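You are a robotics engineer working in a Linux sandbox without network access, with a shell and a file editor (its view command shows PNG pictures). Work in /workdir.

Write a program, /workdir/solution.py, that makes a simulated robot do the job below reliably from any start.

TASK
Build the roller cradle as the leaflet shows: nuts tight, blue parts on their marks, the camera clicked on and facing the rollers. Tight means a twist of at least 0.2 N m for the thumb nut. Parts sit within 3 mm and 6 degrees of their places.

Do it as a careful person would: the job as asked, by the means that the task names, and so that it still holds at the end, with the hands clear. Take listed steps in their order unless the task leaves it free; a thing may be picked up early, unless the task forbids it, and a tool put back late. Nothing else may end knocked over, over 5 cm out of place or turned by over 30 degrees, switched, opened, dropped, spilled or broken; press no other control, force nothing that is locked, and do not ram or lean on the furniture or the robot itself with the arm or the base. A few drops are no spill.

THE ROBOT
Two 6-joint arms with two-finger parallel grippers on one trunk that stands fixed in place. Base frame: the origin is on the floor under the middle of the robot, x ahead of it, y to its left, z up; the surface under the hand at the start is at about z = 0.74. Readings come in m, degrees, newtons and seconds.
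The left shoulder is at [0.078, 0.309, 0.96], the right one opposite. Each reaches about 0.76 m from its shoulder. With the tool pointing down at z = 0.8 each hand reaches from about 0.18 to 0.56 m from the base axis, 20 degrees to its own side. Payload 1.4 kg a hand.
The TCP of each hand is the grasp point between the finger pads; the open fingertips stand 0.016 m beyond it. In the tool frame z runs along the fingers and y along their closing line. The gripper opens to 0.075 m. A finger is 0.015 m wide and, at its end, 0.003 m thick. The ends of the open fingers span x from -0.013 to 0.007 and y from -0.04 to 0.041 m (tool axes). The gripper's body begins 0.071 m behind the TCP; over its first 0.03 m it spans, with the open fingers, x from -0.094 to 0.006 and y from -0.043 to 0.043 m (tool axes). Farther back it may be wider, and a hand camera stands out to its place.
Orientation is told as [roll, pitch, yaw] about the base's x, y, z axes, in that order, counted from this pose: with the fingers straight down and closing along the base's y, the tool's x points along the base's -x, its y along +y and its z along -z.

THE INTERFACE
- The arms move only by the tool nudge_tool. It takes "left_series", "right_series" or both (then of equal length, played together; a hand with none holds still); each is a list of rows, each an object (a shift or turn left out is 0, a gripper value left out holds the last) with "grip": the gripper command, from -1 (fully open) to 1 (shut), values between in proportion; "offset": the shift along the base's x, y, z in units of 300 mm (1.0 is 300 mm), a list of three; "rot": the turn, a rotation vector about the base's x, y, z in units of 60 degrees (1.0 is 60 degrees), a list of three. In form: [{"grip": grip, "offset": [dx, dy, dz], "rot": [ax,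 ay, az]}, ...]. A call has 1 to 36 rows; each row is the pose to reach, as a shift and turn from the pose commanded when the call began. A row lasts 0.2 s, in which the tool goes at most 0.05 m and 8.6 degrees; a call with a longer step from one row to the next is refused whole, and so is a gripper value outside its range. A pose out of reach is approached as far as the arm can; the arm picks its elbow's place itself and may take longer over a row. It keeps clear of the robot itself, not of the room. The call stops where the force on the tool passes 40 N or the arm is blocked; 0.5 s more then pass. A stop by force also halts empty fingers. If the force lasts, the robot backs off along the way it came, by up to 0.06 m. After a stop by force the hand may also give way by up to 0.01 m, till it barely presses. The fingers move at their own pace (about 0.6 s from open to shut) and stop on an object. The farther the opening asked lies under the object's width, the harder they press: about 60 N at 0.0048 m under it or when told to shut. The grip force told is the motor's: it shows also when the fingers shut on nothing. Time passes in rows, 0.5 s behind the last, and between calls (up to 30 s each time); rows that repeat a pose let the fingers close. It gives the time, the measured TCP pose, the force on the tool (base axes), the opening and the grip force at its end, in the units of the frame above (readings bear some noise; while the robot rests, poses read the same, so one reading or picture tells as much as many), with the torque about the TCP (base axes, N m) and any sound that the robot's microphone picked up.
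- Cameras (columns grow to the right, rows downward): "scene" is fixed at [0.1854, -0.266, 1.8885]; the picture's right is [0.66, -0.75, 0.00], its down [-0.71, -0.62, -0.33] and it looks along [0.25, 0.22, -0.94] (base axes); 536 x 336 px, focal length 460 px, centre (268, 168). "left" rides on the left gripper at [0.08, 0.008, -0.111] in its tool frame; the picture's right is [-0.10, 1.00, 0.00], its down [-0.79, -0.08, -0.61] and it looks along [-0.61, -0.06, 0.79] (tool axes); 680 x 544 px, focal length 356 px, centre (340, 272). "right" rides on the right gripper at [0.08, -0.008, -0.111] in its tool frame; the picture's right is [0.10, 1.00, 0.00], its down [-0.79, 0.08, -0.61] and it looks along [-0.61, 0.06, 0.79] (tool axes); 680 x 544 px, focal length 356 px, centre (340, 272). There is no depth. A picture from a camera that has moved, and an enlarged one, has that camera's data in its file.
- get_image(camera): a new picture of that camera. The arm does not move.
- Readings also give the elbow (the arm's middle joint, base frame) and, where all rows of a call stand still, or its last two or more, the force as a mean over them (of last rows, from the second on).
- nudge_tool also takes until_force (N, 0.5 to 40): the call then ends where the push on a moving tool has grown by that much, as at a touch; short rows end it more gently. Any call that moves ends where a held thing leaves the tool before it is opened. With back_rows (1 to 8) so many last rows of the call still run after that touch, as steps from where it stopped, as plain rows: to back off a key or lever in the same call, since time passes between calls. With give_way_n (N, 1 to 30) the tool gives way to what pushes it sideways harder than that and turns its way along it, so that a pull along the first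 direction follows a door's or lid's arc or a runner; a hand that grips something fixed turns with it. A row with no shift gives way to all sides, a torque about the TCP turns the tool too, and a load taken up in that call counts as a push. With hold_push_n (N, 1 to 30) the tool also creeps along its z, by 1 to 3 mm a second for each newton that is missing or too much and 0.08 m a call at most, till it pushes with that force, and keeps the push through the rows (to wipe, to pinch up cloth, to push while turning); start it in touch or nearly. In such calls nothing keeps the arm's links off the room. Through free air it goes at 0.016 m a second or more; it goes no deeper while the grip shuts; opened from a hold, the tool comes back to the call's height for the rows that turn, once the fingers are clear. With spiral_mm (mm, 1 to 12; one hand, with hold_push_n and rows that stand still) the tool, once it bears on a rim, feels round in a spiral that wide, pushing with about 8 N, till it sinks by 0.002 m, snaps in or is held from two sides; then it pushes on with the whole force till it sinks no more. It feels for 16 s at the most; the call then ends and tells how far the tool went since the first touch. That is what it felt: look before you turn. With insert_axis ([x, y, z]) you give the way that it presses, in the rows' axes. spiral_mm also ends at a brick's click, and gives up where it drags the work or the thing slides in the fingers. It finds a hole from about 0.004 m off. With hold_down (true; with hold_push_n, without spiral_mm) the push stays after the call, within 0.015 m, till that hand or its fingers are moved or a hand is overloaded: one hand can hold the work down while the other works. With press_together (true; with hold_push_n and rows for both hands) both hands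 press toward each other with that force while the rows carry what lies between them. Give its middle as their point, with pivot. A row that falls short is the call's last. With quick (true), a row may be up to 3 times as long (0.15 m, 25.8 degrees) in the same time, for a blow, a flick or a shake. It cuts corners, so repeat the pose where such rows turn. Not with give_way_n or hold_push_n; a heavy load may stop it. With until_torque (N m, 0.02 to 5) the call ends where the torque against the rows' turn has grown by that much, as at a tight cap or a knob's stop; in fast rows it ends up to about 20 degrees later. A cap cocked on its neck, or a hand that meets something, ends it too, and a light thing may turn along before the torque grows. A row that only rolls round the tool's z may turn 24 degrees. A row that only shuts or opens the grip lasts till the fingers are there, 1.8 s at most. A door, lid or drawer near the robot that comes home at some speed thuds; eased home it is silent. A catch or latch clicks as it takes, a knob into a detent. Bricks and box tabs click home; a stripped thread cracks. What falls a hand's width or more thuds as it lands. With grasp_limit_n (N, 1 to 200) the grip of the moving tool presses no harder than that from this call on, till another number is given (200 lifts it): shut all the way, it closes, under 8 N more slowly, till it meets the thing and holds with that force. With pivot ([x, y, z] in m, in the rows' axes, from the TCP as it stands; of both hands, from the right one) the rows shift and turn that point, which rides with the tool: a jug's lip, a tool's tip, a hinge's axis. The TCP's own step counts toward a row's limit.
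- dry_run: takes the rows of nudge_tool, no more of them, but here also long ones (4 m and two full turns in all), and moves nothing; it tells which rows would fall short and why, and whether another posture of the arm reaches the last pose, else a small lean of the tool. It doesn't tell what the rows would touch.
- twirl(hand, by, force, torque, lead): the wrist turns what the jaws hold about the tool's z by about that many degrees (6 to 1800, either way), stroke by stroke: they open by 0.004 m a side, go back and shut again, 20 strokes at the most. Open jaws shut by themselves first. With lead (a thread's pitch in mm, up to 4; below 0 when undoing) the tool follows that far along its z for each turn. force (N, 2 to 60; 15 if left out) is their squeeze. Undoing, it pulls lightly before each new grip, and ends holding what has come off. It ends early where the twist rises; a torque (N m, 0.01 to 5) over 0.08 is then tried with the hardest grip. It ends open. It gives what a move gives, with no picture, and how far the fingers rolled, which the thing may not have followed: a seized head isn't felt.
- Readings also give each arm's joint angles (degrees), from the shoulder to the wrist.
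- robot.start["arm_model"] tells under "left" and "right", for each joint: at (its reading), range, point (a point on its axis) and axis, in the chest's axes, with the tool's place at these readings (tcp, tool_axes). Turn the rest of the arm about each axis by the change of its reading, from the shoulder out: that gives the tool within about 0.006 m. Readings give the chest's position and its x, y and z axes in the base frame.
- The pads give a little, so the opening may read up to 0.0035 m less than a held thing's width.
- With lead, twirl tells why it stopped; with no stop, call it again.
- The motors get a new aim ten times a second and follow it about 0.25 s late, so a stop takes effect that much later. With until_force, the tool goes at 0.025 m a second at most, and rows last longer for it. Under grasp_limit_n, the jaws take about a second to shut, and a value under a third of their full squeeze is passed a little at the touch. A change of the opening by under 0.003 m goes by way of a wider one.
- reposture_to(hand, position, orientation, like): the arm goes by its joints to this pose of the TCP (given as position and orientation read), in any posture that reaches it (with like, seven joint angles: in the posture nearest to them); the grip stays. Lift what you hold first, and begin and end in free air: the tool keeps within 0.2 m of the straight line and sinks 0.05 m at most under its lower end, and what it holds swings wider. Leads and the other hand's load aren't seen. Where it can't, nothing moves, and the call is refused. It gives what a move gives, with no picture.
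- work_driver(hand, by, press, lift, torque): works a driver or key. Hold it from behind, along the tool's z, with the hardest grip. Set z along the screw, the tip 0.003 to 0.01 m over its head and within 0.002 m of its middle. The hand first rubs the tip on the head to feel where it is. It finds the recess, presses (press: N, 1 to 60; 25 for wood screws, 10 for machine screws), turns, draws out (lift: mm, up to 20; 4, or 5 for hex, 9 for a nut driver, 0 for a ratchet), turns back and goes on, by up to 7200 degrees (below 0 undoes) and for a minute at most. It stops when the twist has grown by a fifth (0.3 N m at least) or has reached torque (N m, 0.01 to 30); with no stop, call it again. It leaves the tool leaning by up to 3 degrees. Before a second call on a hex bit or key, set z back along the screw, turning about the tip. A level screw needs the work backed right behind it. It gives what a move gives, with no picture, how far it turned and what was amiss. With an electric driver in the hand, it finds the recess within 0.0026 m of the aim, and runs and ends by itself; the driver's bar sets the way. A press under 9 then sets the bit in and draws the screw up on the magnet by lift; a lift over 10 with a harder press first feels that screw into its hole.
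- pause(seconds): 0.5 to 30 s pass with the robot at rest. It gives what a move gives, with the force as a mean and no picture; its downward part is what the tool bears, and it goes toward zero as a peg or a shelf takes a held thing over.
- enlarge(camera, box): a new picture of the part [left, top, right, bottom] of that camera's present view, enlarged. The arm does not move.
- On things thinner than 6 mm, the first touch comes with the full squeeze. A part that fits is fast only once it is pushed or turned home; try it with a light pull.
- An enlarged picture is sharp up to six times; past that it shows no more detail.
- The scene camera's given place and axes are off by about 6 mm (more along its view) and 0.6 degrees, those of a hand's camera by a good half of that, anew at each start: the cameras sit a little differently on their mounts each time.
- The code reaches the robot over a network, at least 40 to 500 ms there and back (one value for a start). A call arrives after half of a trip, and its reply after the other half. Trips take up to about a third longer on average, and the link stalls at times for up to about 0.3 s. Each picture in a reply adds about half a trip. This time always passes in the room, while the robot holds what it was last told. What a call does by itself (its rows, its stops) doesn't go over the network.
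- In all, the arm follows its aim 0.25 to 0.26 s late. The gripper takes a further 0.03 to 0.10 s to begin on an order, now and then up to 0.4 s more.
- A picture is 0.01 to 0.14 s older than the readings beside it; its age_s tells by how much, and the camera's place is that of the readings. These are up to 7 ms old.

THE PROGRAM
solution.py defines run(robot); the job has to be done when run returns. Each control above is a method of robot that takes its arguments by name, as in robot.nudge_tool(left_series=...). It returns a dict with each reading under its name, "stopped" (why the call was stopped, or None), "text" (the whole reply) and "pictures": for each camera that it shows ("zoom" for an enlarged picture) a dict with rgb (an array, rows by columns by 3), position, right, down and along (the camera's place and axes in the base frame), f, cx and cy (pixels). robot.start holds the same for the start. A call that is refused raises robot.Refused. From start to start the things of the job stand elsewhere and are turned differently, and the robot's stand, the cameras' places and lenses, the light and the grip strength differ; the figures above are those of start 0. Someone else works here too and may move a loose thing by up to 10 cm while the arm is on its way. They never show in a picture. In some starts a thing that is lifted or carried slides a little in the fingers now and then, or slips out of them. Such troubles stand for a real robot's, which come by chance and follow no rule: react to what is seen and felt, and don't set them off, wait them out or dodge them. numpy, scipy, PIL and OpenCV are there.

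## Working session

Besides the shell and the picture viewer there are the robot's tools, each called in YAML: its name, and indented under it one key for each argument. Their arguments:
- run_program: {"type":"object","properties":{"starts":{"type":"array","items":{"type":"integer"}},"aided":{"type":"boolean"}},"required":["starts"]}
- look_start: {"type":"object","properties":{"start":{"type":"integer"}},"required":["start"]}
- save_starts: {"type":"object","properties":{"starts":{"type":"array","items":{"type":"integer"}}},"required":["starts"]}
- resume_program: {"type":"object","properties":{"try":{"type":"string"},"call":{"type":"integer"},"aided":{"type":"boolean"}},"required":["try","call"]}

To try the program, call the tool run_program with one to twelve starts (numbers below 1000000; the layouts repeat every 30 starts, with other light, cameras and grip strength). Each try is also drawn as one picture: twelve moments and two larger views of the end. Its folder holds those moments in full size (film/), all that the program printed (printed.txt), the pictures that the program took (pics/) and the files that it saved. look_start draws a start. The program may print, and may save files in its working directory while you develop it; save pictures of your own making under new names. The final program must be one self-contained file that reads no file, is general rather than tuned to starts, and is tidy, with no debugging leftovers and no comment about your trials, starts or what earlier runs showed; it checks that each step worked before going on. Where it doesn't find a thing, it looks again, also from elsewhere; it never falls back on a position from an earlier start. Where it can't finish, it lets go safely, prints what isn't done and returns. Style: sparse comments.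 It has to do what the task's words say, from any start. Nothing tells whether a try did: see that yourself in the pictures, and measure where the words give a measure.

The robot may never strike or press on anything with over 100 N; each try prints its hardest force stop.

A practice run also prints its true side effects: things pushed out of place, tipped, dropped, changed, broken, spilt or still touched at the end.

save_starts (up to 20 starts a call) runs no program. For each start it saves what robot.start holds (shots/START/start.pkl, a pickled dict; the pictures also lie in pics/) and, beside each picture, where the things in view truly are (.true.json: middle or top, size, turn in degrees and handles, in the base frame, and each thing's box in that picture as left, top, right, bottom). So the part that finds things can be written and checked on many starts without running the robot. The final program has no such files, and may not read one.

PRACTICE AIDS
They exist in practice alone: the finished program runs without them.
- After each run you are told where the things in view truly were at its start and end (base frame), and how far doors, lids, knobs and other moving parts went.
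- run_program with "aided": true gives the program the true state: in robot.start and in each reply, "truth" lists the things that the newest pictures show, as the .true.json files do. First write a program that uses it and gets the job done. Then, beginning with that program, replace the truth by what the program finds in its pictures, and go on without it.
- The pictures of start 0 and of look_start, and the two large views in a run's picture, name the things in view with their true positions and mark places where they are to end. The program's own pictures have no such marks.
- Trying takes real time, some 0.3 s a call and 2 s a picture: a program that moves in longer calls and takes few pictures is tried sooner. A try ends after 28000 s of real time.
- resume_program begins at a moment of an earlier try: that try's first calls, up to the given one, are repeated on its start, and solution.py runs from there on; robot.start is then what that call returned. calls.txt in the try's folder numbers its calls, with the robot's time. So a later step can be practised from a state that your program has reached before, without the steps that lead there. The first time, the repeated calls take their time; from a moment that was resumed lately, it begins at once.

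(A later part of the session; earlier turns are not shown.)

```bash
cd /workdir && ls && wc -l src/*.py && cat lib.py ed.py tr.py
```

```text
__pycache__
cal.pkl
calib7.pkl
dims.py
ed.py
exp0.py
lib.py
m.py
pics
runs
shots
solution.py
src
start0
t1.py
t10.py
t11.py
t12.py
t13.py
t2.py
t3.py
t4.py
t5.py
t6.py
t7.py
t8.py
t9.py
tr.py
v
  146 src/a_geo.py
   48 src/b_kin.py
  154 src/c_shape.py
   98 src/d_parts.py
  164 src/e_fit.py
   93 src/f_cal.py
  147 src/g_things.py
  225 src/h_find.py
   71 src/i_body.py
  177 src/j_arm.py
  150 src/k_plan.py
 1473 total
import glob, pickle, json, os, sys, time
for _f in sorted(glob.glob('/workdir/src/*.py')):
    exec(compile(open(_f).read(), _f, 'exec'), globals())
np.set_printoptions(precision=4, suppress=True, linewidth=200)
def loadpic(png):
    d=json.load(open(png[:-4]+'.json')); d['rgb']=cv2.imread(png)[...,::-1].copy(); return d
def save(n,rgb): cv2.imwrite('/workdir/v/'+n+'.png', np.clip(rgb,0,255).astype(np.uint8)[...,::-1] if rgb.ndim==3 else np.clip(rgb,0,255).astype(np.uint8))
def ortho(v,T,xr,yr,s):
    """rectified picture of the xy plane of T; mm ranges; s px/mm"""
    xs=(xr[0]+(np.arange(int((xr[1]-xr[0])*s))+.5)/s)*MM; ys=(yr[1]-(np.arange(int((yr[1]-yr[0])*s))+.5)/s)*MM
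    X,Y=np.meshgrid(xs,ys); uv=v.project(apply(T,np.stack([X,Y,0*X],-1))).astype(np.float32)
    return cv2.remap(v.rgb,uv[...,0],uv[...,1],cv2.INTER_CUBIC)
def grid(im,xr,yr,s,step=10):
    im=im.copy()
    for x in range(int(math.ceil(xr[0]/step))*step,int(xr[1])+1,step):
        for y in range(int(math.ceil(yr[0]/step))*step,int(yr[1])+1,step):
            cv2.drawMarker(im,(int((x-xr[0])*s),int((yr[1]-y)*s)),(0,255,0),0,5,1)
        cv2.putText(im,str(x),(int((x-xr[0])*s)-10,10),0,.35,(0,255,255))
    for y in range(int(math.ceil(yr[0]/step))*step,int(yr[1])+1,step):
        cv2.putText(im,str(y),(0,int((yr[1]-y)*s)+3),0,.35,(0,255,255))
    return im
def draw(fit,sc=1,gain=1.3,crop=None):
    im=cv2.resize((fit.view.rgb*float(gain)).clip(0,255).astype(np.uint8),None,fx=sc,fy=sc,interpolation=cv2.INTER_CUBIC)
    if not hasattr(fit,'body'): fit.choose_edges()
    if len(fit.body):
        uv,_,_=fit.linearise(); tr=fit.last[3] if hasattr(fit,'last') and len(fit.last[3])==len(uv) else np.ones(len(uv))
        for p,t in zip(uv,tr):
            x,y=((p+.5)*sc).astype(int)
            if 0<=y<im.shape[0] and 0<=x<im.shape[1]: im[y:y+1+(sc>1.5),x:x+1+(sc>1.5)]=(0,255,0) if t>.5 else (255,0,255)
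        if crop is not None and (fit.body==crop).any():
            u=uv[fit.body==crop]*sc; a=np.maximum(u.min(0)-25,0).astype(int); b=(u.max(0)+25).astype(int); im=im[a[1]:b[1],a[0]:b[0]]
    return im
def tile(ims,cols,size=None):
    if size: ims=[cv2.resize(i,None,fx=min(size[0]/i.shape[1],size[1]/i.shape[0]),fy=min(size[0]/i.shape[1],size[1]/i.shape[0]),interpolation=cv2.INTER_AREA) for i in ims]
    h=max(i.shape[0] for i in ims); w=max(i.shape[1] for i in ims)
    M=np.zeros(((len(ims)+cols-1)//cols*h,cols*w,3),np.uint8)
    for k,i in enumerate(ims): M[k//cols*h:k//cols*h+i.shape[0],k%cols*w:k%cols*w+i.shape[1]]=i
    return M
def mosaic(i):
    v=View.__new__(View); v.__dict__=pickle.load(open(glob.glob(f'/workdir/runs/*_start{i}/mosaic.pkl')[0],'rb')); return v
def overlay(v,things,sc=1,text=True):
    im=cv2.resize(v.rgb,None,fx=sc,fy=sc,interpolation=cv2.INTER_AREA).copy()
    for t in things:
        i,_=t.shape.facing(t.T,v.T[:3,3]); p=apply(t.T,t.shape.points[i]+unit(t.shape.n1[i]+t.shape.n2[i])*1e-4); p=p[~t.shape.hides(t.T,v.T[:3,3],p)&v.shows(p,2)]
        u=((v.project(p)+.5)*sc).astype(int); im[u[:,1],u[:,0]]=(0,255,0)
        if text and len(u): cv2.putText(im,'%s %.2f'%(t.kind.name[:9],t.score),tuple(u.max(0).tolist()),0,.4,(0,255,255))
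    return im
NAMES={'cradle bracket':BRACKET,'cradle rail':RAIL,'roller saddle':SADDLE,'roller':ROLLER,'end stop':STOP,'camera post':POST,'thumb nut':NUT,'camera':CAMERA}
def compare(w,i):
    from tr import truth
    out=[]
    for t in truth(i%30):
        k=NAMES[t['name']]; c=[x for x in w.all(k) if norm(x.centre-t['centre'])<.03]
        if not c: out.append('MISS %s %s'%(k.name,t['centre'])); continue
        x=min(c,key=lambda x:norm(x.centre-t['centre'])); R=standing(0,0,0,t['yaw']*DEG+(k is CAMERA)*math.pi); a=norm(difference(k.nearest_twin(x.T,R),R)[3:])/DEG
        if a>12 and t['tilt']<20: out.append('YAW %s %d'%(k.name,a))
    return out
MOUNT={'left':pose([0.0805,0.0079,-0.1107],rot([-0.4967,-0.5463,1.6015])),'right':pose([0.0805,-0.0079,-0.1107],rot([-0.5339,-0.483,1.4154]))}
def sub(f,*pairs):
    f='/workdir/'+f; s=open(f).read()
    for a,b in zip(pairs[::2],pairs[1::2]):
        if isinstance(a,tuple):
            assert s.count(a[0])==1,(f,a[0],s.count(a[0])); i=s.index(a[0]); j=s.index(a[1],i+1) if a[1] else len(s); s=s[:i]+b+s[j:]
        else:
            assert s.count(a)==1,(f,a,s.count(a)); s=s.replace(a,b)
    open(f,'w').write(s)
import json, pickle, numpy as np
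def truth(i):
    out=[]
    for c in ('scene','left','right'):
        for t in json.load(open(f'shots/{i}/pics/000_{c}.true.json'))['things']:
            if not any(o['name']==t['name'] and o.get('centre')==t.get('centre') for o in out): out.append(t)
    return out
def start(i): return pickle.load(open(f'shots/{i}/start.pkl','rb'))
```

```bash
cd /workdir && cat src/a_geo.py src/b_kin.py src/c_shape.py
```

```text
"""Builds the roller cradle: finds the parts by their shapes, plans the grasps and seats each part by sight and touch."""
import copy
import itertools
import math
from functools import cached_property

import cv2
import numpy as np
from scipy.spatial import ConvexHull

MM = 0.001
DEG = math.pi / 180
TABLE_Z = 0.74
EX, EY, EZ = np.eye(3)


# ---------------------------------------------------------------- poses and pictures

def norm(v):
    return float(np.linalg.norm(v))


def unit(v):
    return v / np.maximum(np.linalg.norm(v, axis=-1, keepdims=True), 1e-12)


def wrap(a):
    return (a + math.pi) % (2 * math.pi) - math.pi


def rot(v):
    return cv2.Rodrigues(np.array(v, float))[0]


def rotvec(R):
    v = np.array([R[2, 1] - R[1, 2], R[0, 2] - R[2, 0], R[1, 0] - R[0, 1]]) / 2
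    s, c = norm(v), (R[0, 0] + R[1, 1] + R[2, 2] - 1) / 2
    if c < -0.99:
        return cv2.Rodrigues(np.array(R[:3, :3]))[0].ravel()
    return v * (math.atan2(s, c) / s) if s > 1e-12 else v


def pose(p=(0, 0, 0), R=None):
    T = np.eye(4)
    T[:3, 3] = p
    if R is not None:
        T[:3, :3] = R
    return T


def inv(T):
    return pose(-T[:3, 3] @ T[:3, :3], T[:3, :3].T)


def apply(T, points):
    return np.asarray(points) @ T[:3, :3].T + T[:3, 3]


def shifted(T, d):
    return pose(T[:3, 3] + d, T[:3, :3])


def turned(T, v, about=None):
    about = T[:3, 3] if about is None else about
    R = rot(v)
    return pose(about + R @ (T[:3, 3] - about), R @ T[:3, :3])


def difference(A, B):
    """Shift and rotation vector that take pose B to pose A."""
    return np.concatenate([A[:3, 3] - B[:3, 3], rotvec(A[:3, :3] @ B[:3, :3].T)])


def moved(T, d):
    return pose(T[:3, 3] + d[:3], rot(d[3:]) @ T[:3, :3])


def standing(x, y, z, yaw):
    return pose((x, y, z), rot(EZ * yaw))


def heading(v):
    return math.atan2(v[1], v[0])


def ramp(x, zero, one):
    return np.clip((x - zero) / (one - zero), 0, 1)


class View:
    """A picture with the pose T of its camera (right, down, along)."""

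    def __init__(self, picture):
        u, _, vt = np.linalg.svd(np.array([picture['right'], picture['down'], picture['along']], float).T)
        self.T = pose(picture['position'], u @ vt)
        self.f = float(picture['f'])
        self.c = np.array([picture['cx'], picture['cy']], float) - 0.5
        self.rgb = np.asarray(picture['rgb'])

    def project(self, points):
        p = (np.asarray(points) - self.T[:3, 3]) @ self.T[:3, :3]
        return p[..., :2] / np.maximum(p[..., 2:], 1e-3) * self.f + self.c

    def rays(self, pixels):
        d = (np.asarray(pixels, float) - self.c) / self.f
        return d @ self.T[:3, :2].T + self.T[:3, 2]

    def at_height(self, pixels, z):
        d = self.rays(pixels)
        return self.T[:3, 3] + d * ((z - self.T[2, 3]) / np.minimum(d[..., 2:], -1e-3))

    def shows(self, points, border=0):
        uv = self.project(points)
        return ((uv >= border) & (uv < np.array(self.rgb.shape[1::-1]) - border)).all(-1)

    @cached_property
    def tones(self):
        level = max(float(np.percentile(self.rgb[::8, ::8], 80)), 1)
        return cv2.GaussianBlur(np.sqrt(self.rgb.astype(np.float32) / level + 0.03), (0, 0), 0.7)

    @cached_property
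    def colours(self):
        """How much each pixel looks like each material, judged against the table's wood."""
        r, g, b = np.log(cv2.GaussianBlur(self.rgb, (0, 0), 0.8).astype(np.float32) + 6).transpose(2, 0, 1)
        wood = (r - g > 0.08) & (r - g < 0.58) & (g - b > 0.4)
        r0, g0, b0 = [float(np.median(c[wood][::7])) for c in (r, g, b)] if wood.mean() > 0.01 else (5.1, 4.8, 4.1)
        grey, light = 1 - (r - b) / (r0 - b0), np.exp(r - r0)
        red, blue = ramp(r - g - r0 + g0, 0.25, 0.42), ramp(grey, 1.15, 1.4)
        black = ramp(light - 0.3 * ramp(grey, 0.2, 0.7), 0.36, 0.24) * (1 - blue) * (1 - red)
        plain = (1 - blue) * (1 - red) * (1 - black)
        pale = plain * ramp(grey, 0.09, 0.17) * ramp(grey, 0.45, 0.35) * ramp(light, 0.7, 0.9)
        wood = plain * ramp(np.abs(grey), 0.2, 0.1) * ramp(np.abs(r - g - r0 + g0), 0.12, 0.06)
        return np.dstack([wood, pale, black, plain * ramp(grey, 0.2, 0.5), blue, red])

    def cut(self, point, reach, size):
        """A square view of `size` pixels that reaches so far to each side of the point."""
        half = int(min(reach * self.f / max((point - self.T[:3, 3]) @ self.T[:3, 2], 0.05), 700)) + 2
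        corner = np.round(self.project(point)).astype(int) - half
        columns, rows = (np.clip(c + np.arange(2 * half), 0, n - 1) for c, n in zip(corner, self.rgb.shape[1::-1]))
        part = copy.copy(self)
        for name in ('rgb', 'tones', 'colours'):
            layers = getattr(self, name)[rows][:, columns]
            setattr(part, name, np.dstack([cv2.resize(layers[..., k:k + 3], (size, size), interpolation=cv2.INTER_AREA)
                                           for k in range(0, layers.shape[2], 3)]))
        part.f, part.c = self.f * size / (2 * half), (self.c - corner + 0.5) * size / (2 * half) - 0.5
        return part


# ---------------------------------------------------------------- the arms' kinematics

ARM_BASE = {'left': np.array([0.06, 0.3, 0.96]), 'right': np.array([0.06, -0.3, 0.96])}
SHOULDER, UPPER, FORE, FORE_BEND, WRIST = 0.02, 0.264, 0.25224, 13.765 * DEG, 0.074
TCP_OFFSET = np.array([0.044, 0, 0.1663])
# swing, shoulder, elbow, wrist pitch, wrist yaw, roll
LIMITS = np.array([[-140, 140], [-88, 118], [15, 175], [-88, 88], [-88, 88], [-118, 118]]) * DEG


def forward(side, q):
    """Tool pose and the places of shoulder, elbow and the two wrist joints."""
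    out = np.array([math.cos(q[0]), math.sin(q[0]), 0])
    across = np.array([-out[1], out[0], 0])

    def link(a):
        return math.sin(a) * out + math.cos(a) * EZ

    pitch = q[1] + q[2] + q[3]
    joints = np.cumsum([ARM_BASE[side] + SHOULDER * out, UPPER * link(q[1]),
                        FORE * link(q[1] + q[2] - FORE_BEND), WRIST * link(pitch)], axis=0)
    z = math.cos(q[4]) * link(pitch) + math.sin(q[4]) * across
    y0 = math.cos(q[4]) * across - math.sin(q[4]) * link(pitch)
    x0 = link(pitch + math.pi / 2)
    c, s = math.cos(q[5]), math.sin(q[5])
    R = np.array([c * x0 + s * y0, c * y0 - s * x0, z]).T
    return pose(joints[3] + R @ TCP_OFFSET, R), joints


def inverse(side, T):
    """Joint angles for tool poses (..., 4, 4) and their least distance from a limit, negative if out of reach."""
    x, z = T[..., :3, 0], T[..., :3, 2]
    w = T[..., :3, 3] - T[..., :3, :3] @ TCP_OFFSET - ARM_BASE[side]
    swing = np.arctan2(w[..., 1], w[..., 0])
    c, s = np.cos(swing), np.sin(swing)
    pitch = (np.arctan2(z[..., 0] * c + z[..., 1] * s, z[..., 2]) + 1) % (2 * math.pi) - 1
    yaw = np.arcsin(np.clip(z[..., 1] * c - z[..., 0] * s, -1, 1))
    x_out, x_across = x[..., 0] * c + x[..., 1] * s, x[..., 1] * c - x[..., 0] * s
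    sp, cp = np.sin(pitch), np.cos(pitch)
    roll = np.arctan2(np.cos(yaw) * x_across - np.sin(yaw) * (x_out * sp + x[..., 2] * cp), x_out * cp - x[..., 2] * sp)
    r, h = np.hypot(w[..., 0], w[..., 1]) - SHOULDER - WRIST * sp, w[..., 2] - WRIST * cp
    stretch = (r * r + h * h - UPPER ** 2 - FORE ** 2) / (2 * UPPER * FORE)
    bend = np.arccos(np.clip(stretch, -1, 1))
    shoulder = np.arctan2(r, h) - np.arctan2(FORE * np.sin(bend), UPPER + FORE * np.cos(bend))
    q = np.stack([swing, shoulder, bend + FORE_BEND, pitch - shoulder - bend - FORE_BEND, yaw, roll], -1)
    room = np.minimum(q - LIMITS[:, 0], LIMITS[:, 1] - q).min(-1)
    return q, room - np.maximum(stretch - 1, 0)


# ---------------------------------------------------------------- shapes (drawn in millimetres)

WOOD, PALE, BLACK, METAL, BLUE, RED = range(6)


class Solid:
    """A convex piece of a thing."""

    def __init__(self, corners, colour, drawn=True, soft=False):
        self.corners, self.colour, self.drawn, self.soft = np.array(corners, float) * MM, colour, drawn, soft
        self.hull = ConvexHull(self.corners)
        self.planes = np.unique(np.round(self.hull.equations, 7), axis=0)
        self.centre = (self.corners.min(0) + self.corners.max(0)) / 2
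        self.radius = np.linalg.norm(self.corners - self.centre, axis=1).max()

    def distance(self, points):
        return (points @ self.planes[:, :3].T + self.planes[:, 3]).max(-1)

    def hides(self, eye, points):
        """Whether the solid stands between the eye and each point."""
        way = eye - points
        t = np.clip(((self.centre - points) * way).sum(1) / (way * way).sum(1), 0, 1)
        near = ((points + t[:, None] * way - self.centre) ** 2).sum(1) < self.radius ** 2
        if near.any():
            height = points[near] @ self.planes[:, :3].T + self.planes[:, 3] + 0.02 * MM
            rate = way[near] @ self.planes[:, :3].T + 1e-15
            t = -height / rate
            near[near] = np.where(rate < 0, t, 0).max(1).clip(0) < np.where(rate > 0, t, 1).min(1)
        return near

    def skin(self, step):
        """Points about `step` apart on the surface, and their normals."""
        points, normals = [], []
        for face, plane in zip(self.hull.simplices, self.hull.equations):
            a, b, c = self.corners[face]
            n = int(1.5 * max(norm(a - b), norm(b - c), norm(c - a)) / step) + 1
            i, j = np.nonzero(np.tri(n)[::-1])
            points.append(a + np.outer((i + 1 / 3) / n, b - a) + np.outer((j + 1 / 3) / n, c - a))
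            normals.append(np.tile(plane[:3], (len(i), 1)))
        points, normals = np.vstack(points), np.vstack(normals)
        order = np.argsort((((points / step) % 1 - 0.5) ** 2).sum(1))
        keep = order[np.unique(np.hstack([points // step, np.round(normals * 0.7)])[order], axis=0, return_index=True)[1]]
        return points[keep], normals[keep]

    def edges(self):
        normals = self.hull.equations[:, :3]
        for i, (face, others) in enumerate(zip(self.hull.simplices, self.hull.neighbors)):
            for k, j in enumerate(others):
                if j > i and normals[i] @ normals[j] < 0.9999:
                    yield self.corners[face[k - 1]], self.corners[face[k - 2]], normals[i], normals[j]


def box(xs, ys, zs, colour, drawn=True):
    return Solid(list(itertools.product(xs, ys, zs)), colour, drawn)


def soft_box(xs, ys, zs, radius, colour):
    """A box with rounded edges."""
    sides = np.sort([xs, ys, zs]) + (radius, -radius)
    return Solid([sides[range(3), k] + (2 * np.array(k) - 1) * radius * (0.414 + 0.586 * axis)
                  for k in itertools.product((0, 1), repeat=3) for axis in np.eye(3)], colour, soft=True)


def circle(centre, axis, radius, n=20):
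    a = (np.arange(n) + 0.5) * 2 * math.pi / n
    u, v = np.eye(3)[(axis + 1) % 3], np.eye(3)[(axis + 2) % 3]
    return np.array(centre) + radius * (1 + 2 / n ** 2) * (np.outer(np.cos(a), u) + np.outer(np.sin(a), v))


def lathe(centre, axis, profile, colour, n=20):
    """A round piece; profile lists (place along the axis, radius)."""
    return Solid(np.vstack([circle(np.array(centre) + np.eye(3)[axis] * h, axis, r, n) for h, r in profile]), colour)


def prism(xs, outline, colour):
    return Solid([(x, y, z) for x in xs for y, z in outline], colour)


def spread(a, b, step):
    n = max(1, round(norm(b - a) / step))
    return a + np.outer((np.arange(n) + 0.5) / n, b - a)


class Shape:
    """Convex pieces, and points on the edges that a camera may see: creases, outlines, holes and painted lines."""
    CREASE, ROUND, HOLLOW, HOLE, LINE = range(5)

    def __init__(self, solids, holes=(), lines=(), step=2.5):
        self.solids = solids
        self.corners = np.vstack([s.corners for s in solids])
        self.outer = Solid(self.corners / MM, solids[0].colour)
        self.corners = self.corners[self.outer.hull.vertices]
        self.centre, self.radius = self.outer.centre, self.outer.radius
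        rows = []
        for solid in (s for s in solids if s.drawn):
            for a, b, n1, n2 in solid.edges():
                kind = self.ROUND if solid.soft or n1 @ n2 > 0.84 else self.CREASE
                points = spread(a, b, step * MM)
                rows += [(p, unit(b - a), n1, n2, kind, solid.colour, norm(b - a) / len(points)) for p in points]
        for kind, loops in ((self.HOLE, holes), (self.LINE, lines)):
            for loop, normal in loops:
                loop = np.array(loop) * MM
                for a, b in zip(loop, np.roll(loop, 1, 0)):
                    points = spread(a, b, step * MM)
                    rows += [(p, unit(b - a), normal, normal, kind, METAL, norm(b - a) / len(points)) for p in points]
        columns = [np.array(c) for c in zip(*rows)]
        keep = self.sort_joints(*columns[:6])
        self.points, self.tangents, self.n1, self.n2, self.kind, self.colour, self.length = (c[keep] for c in columns)

    def sort_joints(self, points, tangents, n1, n2, kind, colour):
        """Drops edges buried where pieces meet flush, and marks those that lie in an inner corner."""
        a = (np.arange(24) + 0.5) * math.pi / 12
        ring = points[:, None] + 0.1 * MM * (np.cos(a)[:, None] * n1[:, None]
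                                             + np.sin(a)[:, None] * np.cross(tangents, n1)[:, None])
        filled = (self.distance(ring) < 0).sum(1)
        piece = kind <= self.ROUND
        kind[piece & (filled > 12)] = self.HOLLOW
        return ~piece | (kind == self.ROUND) | ((filled != 12) & (filled < 22))

    def distance(self, points):
        return np.min([s.distance(points) for s in self.solids], axis=0)

    def hides(self, T, eye, points):
        back = inv(T)
        eye, points = apply(back, eye), apply(back, points)
        hidden = self.outer.hides(eye, points)
        if hidden.any():
            hidden[hidden] = np.any([s.hides(eye, points[hidden]) for s in self.solids], axis=0)
        return hidden

    def facing(self, T, eye):
        """Indices of the edge points turned to the eye, and which of them lie on an outline."""
        way = apply(inv(T), eye) - self.points
        f1, f2 = (way * self.n1).sum(1) > 0, (way * self.n2).sum(1) > 0
        index = np.flatnonzero(np.where(self.kind == self.ROUND, f1 != f2, f1 | f2))
        return index, ((f1 != f2) & (self.kind <= self.ROUND))[index]

    @cached_property
    def skin(self):
        """Points just off the surface, with normals and materials."""
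        pieces = [s.skin(math.sqrt(self.outer.hull.area / 150)) for s in self.solids]
        points, normals = (np.vstack(c) for c in zip(*pieces))
        colours = np.repeat([s.colour for s in self.solids], [len(p) for p, _ in pieces])
        points = points + 0.2 * MM * normals
        keep = self.distance(points) > 0
        return points[keep], normals[keep], colours[keep]

    def skin_in_sight(self, T, eye):
        points, normals, colours = self.skin
        i = np.flatnonzero((unit(apply(inv(T), eye) - points) * normals).sum(1) > 0.25)
        i = i[~self.hides(T, eye, apply(T, points[i]))]
        return points[i], colours[i]
```

```bash
cd /workdir && cat src/d_parts.py src/e_fit.py src/f_cal.py
```

```text
SIGNS = list(itertools.product((-1, 1), repeat=2))
PLATE_TOP = TABLE_Z + 12 * MM


def plate_shape():
    solids = [soft_box((-171.9, 171.9), (-64.87, 64.87), (-12, -0.1), 1.8, BLACK)]
    for a, b in SIGNS:
        solids.append(lathe((a * 108, b * 36.4, 0), 2, [(0, 3.95), (14.5, 3.95), (17.0, 3.05)], METAL))
        solids.append(lathe((a * 82, b * 36.4, 0), 2, [(0, 3.9), (7.2, 3.9), (9.0, 3.05)], METAL))
    solids += [lathe((a * 159.8, 0, 0), 2, [(0, 3.9), (11.0, 3.9), (13.0, 2.5)], METAL) for a in (-1, 1)]
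    marks = [([(x + 11.83 * a, 43.81 * b, 0.28) for a, b in ((-1, -1), (1, -1), (1, 1), (-1, 1))], EZ)
             for x in (-138.12, -42.05, 42.05, 138.12)]
    return Shape(solids, lines=marks, step=4)


def bracket_shape():
    holes = [(circle((x, 6, 4.1), 2, 4.42), EZ) for x in (-13, 13)]
    holes += [(circle((x, y, 24), 1, 4.4), n) for x in (-13, 13) for y, n in ((-20, -EY), (-15.9, EY))]
    return Shape([box((-25, 25), (-20, 20), (0, 4.1), METAL), box((-25, 25), (-20, -15.9), (4.1, 40), METAL)], holes)


def nut_shape():
    return Shape([lathe((0, 0, 0), 2, [(39.0, 13.1), (52, 13.1)], BLACK, 28),
                  lathe((0, 0, 0), 2, [(5.4, 6.95), (39.0, 6.95)], METAL),
                  lathe((0, 0, 0), 2, [(0, 9.4), (3.25, 9.4), (5.4, 6.95)], METAL)])


def rail_shape():
    solids = [box((-155, 155), (a * 3.1, a * 10), (10 + b * 3.1, 10 + b * 10), METAL) for a, b in SIGNS]
    return Shape(solids + [box((-155, 155), (-5, 5), (5, 15), METAL, False)], step=4)


def foot(half, top):
    legs = [prism((-half, half), [(s * 18, 0), (s * 11.7, 0), (s * 10.45, 1.3), (s * 10.45, 19.5), (s * 18, 19.5)], BLUE)
            for s in (-1, 1)]
    return legs + [box((-half, half), (-18, 18), (19.5, top), BLUE)]


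def saddle_shape():
    solids = foot(12.5, 27.0) + [box((-12.5, 12.5), (-35, 35), (27.0, 29.4), BLUE)]
    for a in (-1, 1):
        xs = a * 8.5, a * 12.5
        solids.append(box(xs, (-35, 35), (29.4, 45.7), BLUE))
        for lo, hi in ((-35, -26.6), (-19.6, 19.6), (26.6, 35)):
            outline = [(lo, 45.7), (hi, 45.7), (lo, 51.8), (hi, 51.8), (lo + 1.3, 53.8), (hi - 1.3, 53.8)]
            solids.append(prism(xs, outline, BLUE))
    return Shape(solids)


def stop_shape():
    return Shape(foot(11.9, 26.3) + [soft_box((-11.85, 1.8), (-17.85, 17.85), (24, 100), 1.75, BLUE),
                                     lathe((0, 0, 82.1), 0, [(1.8, 15.0), (6.4, 15.0)], METAL, 28)])


def post_shape():
    tenon = [(a * x, b * y, z) for a, b in SIGNS for x, y, z in ((4.05, 6.05, 88), (4.05, 6.05, 94.4), (2.6, 4.6, 96))]
    return Shape(foot(11.9, 26.3) + [soft_box((-8.9, 8.9), (-8.9, 8.9), (24, 88), 1.35, BLUE), Solid(tenon, METAL)])


def camera_shape():
    return Shape([soft_box((-12.8, 12.8), (-21.75, 21.75), (0, 29.7), 2.9, BLACK),
                  lathe((0, 0, 16.9), 0, [(12.8, 9), (21.9, 9)], METAL)], [(circle((21.9, 0, 16.9), 0, 6.7), EX)])


def roller_shape():
    return Shape([lathe((0, 0, 0), 0, [(-7.5, 16.4), (-6.2, 18), (6.2, 18), (7.5, 16.4)], RED, 32),
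                  lathe((0, 0, 0), 0, [(-15.4, 2.7), (15.4, 2.7)], METAL, 12)],
                 [(circle((s * 7.5, 0, 0), 0, 10.7), s * EX) for s in (-1, 1)], step=2)


def rack_shape():
    return Shape([box((-30, 30), (-95.5, 95.5), (0, 7.5), BLACK)]
                 + [box((s * 8.5, s * 12.5), (-94, 94), (7.5, 35.3), BLACK) for s in (-1, 1)], step=4)


def board_shape():
    pegs = [lathe((a * 30, b * 30, 0), 2, [(12, 3.4), (23, 3.4)], PALE, 12) for a, b in SIGNS]
    return Shape([box((-52, 52), (-52, 52), (0, 12), PALE)] + pegs, step=4)


def leaflet_shape():
    return Shape([Solid([(x, y, z) for y in (-212, 212) for x, z in ((0, 0), (4, 0), (149, 258), (152, 256))], METAL)], step=10)


def finger_shape(s):
    def section(z, back, front, inner, outer):
        return [(x, s * y, z) for x in (back, front) for y in (inner, outer)]

    tip, knee = section(15.2, -6, 6.8, -0.1, 2.3), section(-10.7, -25.5, 7.7, -0.1, 5.8)
    shin, root = section(-35.7, -54, 7.8, 2.8, 15.6), section(-53, -95, 7, 3, 25) + section(-70, -95, 7, 3, 25)
    return Shape([Solid(tip + knee, BLACK, soft=True), Solid(knee + shin, BLACK, soft=True),
                  Solid(shin + root, BLACK, drawn=False)], step=1.5)


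FINGERS = {s: finger_shape(s) for s in (-1, 1)}
PALM = Shape([box((-96, 7), (-43, 43), (-110, -62), BLACK)])


# ---------------------------------------------------------------- fitting shapes to a picture

def cross_matrix(v):
    return np.array([[0, -v[2], v[1]], [v[2], 0, -v[0]], [-v[1], v[0], 0]])


def freedom(about, shift, turn, axes=None):
    """Likely motions (mm along and degrees about the axes) as columns of twists about the origin."""
    axes = np.eye(3) if axes is None else axes[:3, :3]
    B = np.block([[axes * shift * MM, cross_matrix(about) @ axes * turn * DEG], [np.zeros((3, 3)), axes * turn * DEG]])
    return B[:, np.abs(B).sum(0) > 0]


def twisted(T, twist, about):
    return shifted(turned(T, twist[3:], about), twist[:3] + np.cross(twist[3:], about))


def sample(image, uv):
    flat = uv.reshape(len(uv), -1, 2).astype(np.float32)
    out = cv2.remap(image, flat, None, cv2.INTER_LINEAR, borderMode=cv2.BORDER_REPLICATE)
    return out.reshape(uv.shape[:-1] + image.shape[2:])


class Fit:
    """Moves shapes within their freedoms till their edges lie on those of the picture.

    bodies: (shape, pose); freedoms: (twists, indices of the bodies that they move); blockers only hide.
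    """

    def __init__(self, view, bodies, freedoms, blockers=()):
        self.view, self.blockers = view, list(blockers)
        self.shapes, self.start = [b[0] for b in bodies], [b[1] for b in bodies]
        ends = np.cumsum([0] + [B.shape[1] for B, _ in freedoms])
        self.columns = [slice(a, b) for a, b in zip(ends, ends[1:])]
        self.B = np.zeros((len(bodies), 6, ends[-1]))
        for (B, members), columns in zip(freedoms, self.columns):
            self.B[list(members), :, columns] = B
        self.x = np.zeros(ends[-1])
        self.cov = np.eye(ends[-1])
        self.about = self.start[0][:3, 3]
        self.support, self.seen = np.zeros(len(bodies)), np.zeros(len(bodies))

    def poses(self):
        return [twisted(T, B @ self.x, self.about) for T, B in zip(self.start, self.B)]

    def choose_edges(self):
        view, eye = self.view, self.view.T[:3, 3]
        bodies = list(zip(self.shapes, self.poses()))
        size = np.array(view.rgb.shape[1::-1])
        chosen = []
        for k, (shape, T) in enumerate(bodies):
            i, outline = shape.facing(T, eye)
            p = apply(T, shape.points[i])
            uv = view.project(p)
            along = (view.project(p + shape.tangents[i] @ T[:3, :3].T * MM) - uv) * (shape.length[i] / MM)[:, None]
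            weight = np.minimum(np.linalg.norm(along, axis=1) / 5, 1)
            bold = outline | (shape.kind[i] >= Shape.HOLE)
            lifted = p + unit(shape.n1[i] + shape.n2[i]) @ T[:3, :3].T * 0.1 * MM
            ok = ((uv > 3) & (uv < size - 4)).all(1) & ((p - eye) @ view.T[:3, 2] > 0.02)
            chosen.append([c[ok] for c in (np.full(len(i), k), shape.points[i], shape.tangents[i],
                                           shape.kind[i] == Shape.LINE, bold, weight * np.where(bold, 1, 0.3), i, lifted)])
        *columns, lifted = (np.concatenate(c) for c in zip(*chosen))
        ok = np.ones(len(lifted), bool)
        for shape, T in self.blockers + bodies:
            ok[ok] = ~shape.hides(T, eye, lifted[ok])
        self.body, self.local, self.tangent, self.painted, self.bold, self.weight, self.index = (c[ok] for c in columns)
        return ok.sum() >= 8

    def linearise(self):
        """Pixels of the edge points, their normals, and how the pixels move with the unknowns."""
        view = self.view
        T = np.array(self.poses())[self.body]
        p = np.einsum('nij,nj->ni', T[:, :3, :3], self.local) + T[:, :3, 3]
        c = (p - view.T[:3, 3]) @ view.T[:3, :3]
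        ray = c[:, :2] / c[:, 2:]
        G = (view.T[:3, :2].T - ray[:, :, None] * view.T[:3, 2]) * (view.f / c[:, 2])[:, None, None]
        along = unit(np.einsum('nij,njk,nk->ni', G, T[:, :3, :3], self.tangent))
        J = np.concatenate([G, np.cross(p[:, None], G)], axis=2) @ self.B[self.body]
        return ray * view.f + view.c, along[:, ::-1] * (1, -1), J

    def strengths(self, uv, normal, reach, stride=1.0):
        """Strength of the picture's edges along each normal."""
        offsets = np.arange(-reach - 3, reach + 4) * stride
        line = uv[:, None] + offsets[:, None] * normal[:, None]
        beside = normal[:, None, ::-1] * (1, -1)
        tone = sum(sample(self.view.tones, line + s * beside) for s in (-1.6, 0, 1.6)) / 3
        change = tone[:, 4:-2] - tone[:, 2:-4]
        grey = change.mean(2)
        strength = np.sqrt(grey ** 2 + 2 * ((change - grey[..., None]) ** 2).sum(2))
        g = tone[self.painted, :, 2]
        strength[self.painted] = (g[:, 3:-3] + (g[:, 2:-4] + g[:, 4:-2]) / 2 - g[:, :-6] - g[:, 6:]
                                  - np.abs(g[:, :-6] - g[:, 6:]) / 2).clip(0)
        return strength

    def search(self, rounds=5, count=500):
        """Coarse alignment by drawing poses from a narrowing spread."""
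        if not self.choose_edges():
            return self
        uv, normal, J = self.linearise()
        rng = np.random.default_rng(0)
        pick = rng.choice(len(uv), min(len(uv), 220), False, self.weight / self.weight.sum())
        uv, J, painted, weight = uv[pick], J[pick], self.painted[pick], np.sqrt(self.weight[pick])
        reach = np.sqrt((J ** 2).sum(2)).max(1)
        lo = np.maximum((uv - 3 * reach[:, None]).min(0) - 8, 0).astype(int)
        hi = ((uv + 3 * reach[:, None]).max(0) + 8).astype(int)
        maps = edge_maps(self.view.tones[lo[1]:hi[1], lo[0]:hi[0]])
        layer = np.round(np.arctan2(normal[pick, 1], normal[pick, 0]) / math.pi * len(maps)).astype(int) % len(maps)
        flow = J.reshape(-1, len(self.x)).T.astype(np.float32)
        tries = rng.normal(size=(4 * count, len(self.x))) * 1.3 - self.x
        tries[0] = 0
        for k in range(rounds):
            size = 0.5 * 0.55 ** k
            at = (uv - lo + 0.5 + (tries.astype(np.float32) @ flow).reshape(len(tries), -1, 2)).astype(int)
            gap = maps[layer, at[..., 1].clip(0, maps.shape[1] - 1), at[..., 0].clip(0, maps.shape[2] - 1)]
            score = (1 / (1 + (gap / max(1.2, 0.5 * size * np.median(reach))) ** 2)) @ weight / weight.sum()
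            best = tries[np.argsort(0.002 * ((tries + self.x) ** 2).sum(1) - score)[:count // 20]]
            tries = np.vstack([best, np.repeat(best, 20, 0) + rng.normal(size=(count, len(self.x))) * size])
        self.x = self.x + best[0]
        return self

    def refine(self, reaches=(8, 5, 3, 2)):
        for n, reach in enumerate(reaches):
            if n in (0, 2) and not self.choose_edges():
                self.support[:] = 0
                return self
            uv, normal, J = self.linearise()
            J = np.einsum('ni,nij->nj', normal, J)
            s = self.strengths(uv, normal, reach + 1)
            left, mid, right = s[:, :-2], s[:, 1:-1], s[:, 2:]
            peak = (mid > left) & (mid >= right)
            place = np.arange(-reach, reach + 1) + 0.5 * (right - left) / np.maximum(2 * mid - left - right, 1e-6) * peak
            merit = peak * np.clip((mid - 0.012) / 0.05, 0, 1) * (mid / (mid.max(1, keepdims=True) + 1e-6))
            step = np.zeros_like(self.x)
            for width in np.array([0.6, 0.4, 0.3]) * reach:
                like = merit * np.exp(-0.5 * ((place - (J @ step)[:, None]) / width) ** 2)
                total = like.sum(1) + 1e-9
                aim, trust = (like * place).sum(1) / total, total / (total + 0.15)
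                w = trust * self.weight / (1.5 * width) ** 2
                self.cov = np.linalg.inv(J.T @ (J * w[:, None]) + np.eye(len(step)))
                step = self.cov @ (J.T @ (w * aim) - self.x)
            self.x = self.x + step
        self.last = uv, normal, aim - J @ step, trust, J
        self.seen = np.bincount(self.body, self.weight * self.bold, len(self.shapes))
        self.support = np.bincount(self.body, self.weight * self.bold * trust * 1.15, len(self.shapes)) / (self.seen + 1)
        return self


def edge_maps(tones, count=8):
    """For each of some directions, the distance to the nearest edge whose normal points about that way."""
    gx, gy = cv2.Sobel(tones, cv2.CV_32F, 1, 0), cv2.Sobel(tones, cv2.CV_32F, 0, 1)
    xx, yy, xy = (gx * gx).sum(2), (gy * gy).sum(2), (gx * gy).sum(2)
    size, angle = np.sqrt(xx + yy) * 1000, 0.5 * np.arctan2(2 * xy, xx - yy)
    floor = max(3 * float(np.median(size)), 150)
    edge = cv2.Canny((size * np.cos(angle)).astype(np.int16), (size * np.sin(angle)).astype(np.int16),
                     floor, 1.8 * floor, L2gradient=True) > 0
    turn = angle[edge] / math.pi * count
    maps = []
    for k in range(count):
        blank = np.ones(edge.shape, np.uint8)
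        blank[edge] = np.abs((turn - k + count / 2) % count - count / 2) > 1.1
        maps.append(np.minimum(cv2.distanceTransform(blank, cv2.DIST_L2, 3), 1000))
    return np.array(maps)


# ---------------------------------------------------------------- where a hand truly is

UNITS = np.array([MM] * 3 + [DEG] * 3)


def joint_axes(side, q):
    T, joints = forward(side, q)
    swung = rot(EZ * q[0])
    wrist_yaw = -swung @ rot(EY * q[1:4].sum()) @ EX
    axes = np.array([EZ, swung[:, 1], swung[:, 1], swung[:, 1], wrist_yaw, T[:3, 2]])
    return T, np.vstack([ARM_BASE[side], joints, joints[3]]), axes


def jacobian(side, q):
    T, places, axes = joint_axes(side, q)
    return np.vstack([np.cross(axes, T[:3, 3] - places).T, axes.T])


def gravity_torques(side, q):
    T, places, axes = joint_axes(side, q)
    centres = np.array([places[1:3].mean(0), places[2:4].mean(0), places[3], places[4], places[4] + 0.07 * T[:3, 2]])
    weights = np.array([10, 10, 5, 4, 8]) * (np.arange(6)[:, None] <= (1, 2, 2, 3, 5))
    return (np.cross(weights @ centres - weights.sum(1)[:, None] * places, -EZ) * axes).sum(1)


def lever(arm):
    """Takes a shift and turn at one point to those of a point that lies `arm` from it."""
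    return np.block([[np.eye(3), -cross_matrix(arm)], [np.zeros((3, 3)), np.eye(3)]])


class Calibration:
    """Kalman filter for what lies between an arm's readings and its true pose, fed by the hand's camera."""
    ZERO, SAG, PLAY, WINDUP, BASE, CAMERA, LOCAL = range(7)
    SPREAD = np.array([np.array([0.5, 1.2, 1.2, 2.2, 1.2, 1]) * DEG, np.array([0, 0.08, 0.1, 0.7, 0.9, 0]) * DEG,
                       np.array([0.1, 0.03, 0.03, 0.03, 0.04, 0.04]) * DEG, [0.3, 0.06, 0.06, 0.06, 0.1, 0.1],
                       [7, 7, 2, 0.7, 1.2, 0.7] * UNITS, [3.5, 3.5, 4.5, 0.4, 0.4, 0.4] * UNITS,
                       [0.6, 0.6, 0.6, 0.12, 0.12, 0.12] * UNITS])

    def __init__(self, side, mount):
        self.side, self.told_mount = side, mount
        self.x = np.zeros((7, 6))
        self.P = np.diag(self.SPREAD.ravel() ** 2)

    @property
    def mount(self):
        return moved(self.told_mount, self.x[self.CAMERA])

    @property
    def base(self):
        return shifted(turned(np.eye(4), self.x[self.BASE, 3:], ARM_BASE[self.side]), self.x[self.BASE, :3])

    def factors(self, q, play, lag):
        return np.array([np.ones(6), gravity_torques(self.side, q), play + np.zeros(6), lag + np.zeros(6)])

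    def tool(self, q, play=0.0, lag=0.0):
        true_q = q + (self.x[:4] * self.factors(q, play, lag)).sum(0)
        return moved(self.base @ forward(self.side, true_q)[0], self.x[self.LOCAL])

    def joints(self, T):
        """The readings at which the tool truly has pose T."""
        true_q = inverse(self.side, inv(self.base) @ moved(T, -self.x[self.LOCAL]))[0]
        q = true_q - self.x[self.ZERO]
        return q - self.x[self.SAG] * gravity_torques(self.side, q)

    def room(self, T):
        """Joint readings, roughly, and their distance from the limits, for many poses at once."""
        q, room = inverse(self.side, inv(self.base) @ T)
        q = q - self.x[self.ZERO]
        return q, np.minimum(np.minimum(q - LIMITS[:, 0], LIMITS[:, 1] - q).min(-1), room + 3 * DEG)

    def sensitivity(self, q, play, lag):
        """How the camera's pose, taken at the TCP, follows the unknowns."""
        T, J = self.tool(q, play, lag), jacobian(self.side, q + self.x[self.ZERO])
        mount = lever(-T[:3, :3] @ self.mount[:3, 3]) @ np.kron(np.eye(2), T[:3, :3])
        return np.hstack([J * f for f in self.factors(q, play, lag)]
                         + [lever(T[:3, 3] - ARM_BASE[self.side]), mount, np.eye(6)])

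    def forget(self, share):
        keep = np.ones(self.x.shape)
        keep[self.LOCAL] = 1 - share
        self.x *= keep
        self.P = self.P * np.outer(keep, keep) + np.diag(((1 - keep ** 2) * self.SPREAD ** 2).ravel())

    def doubt(self, H):
        return np.linalg.cholesky(H @ self.P @ H.T)

    def learn(self, H, x, cov):
        """Takes over what a fit found, given in units of the doubt."""
        gain = np.linalg.solve(self.doubt(H), H @ self.P).T
        self.x = self.x + (gain @ x).reshape(self.x.shape)
        self.P = self.P - gain @ (np.eye(len(x)) - cov) @ gain.T
```

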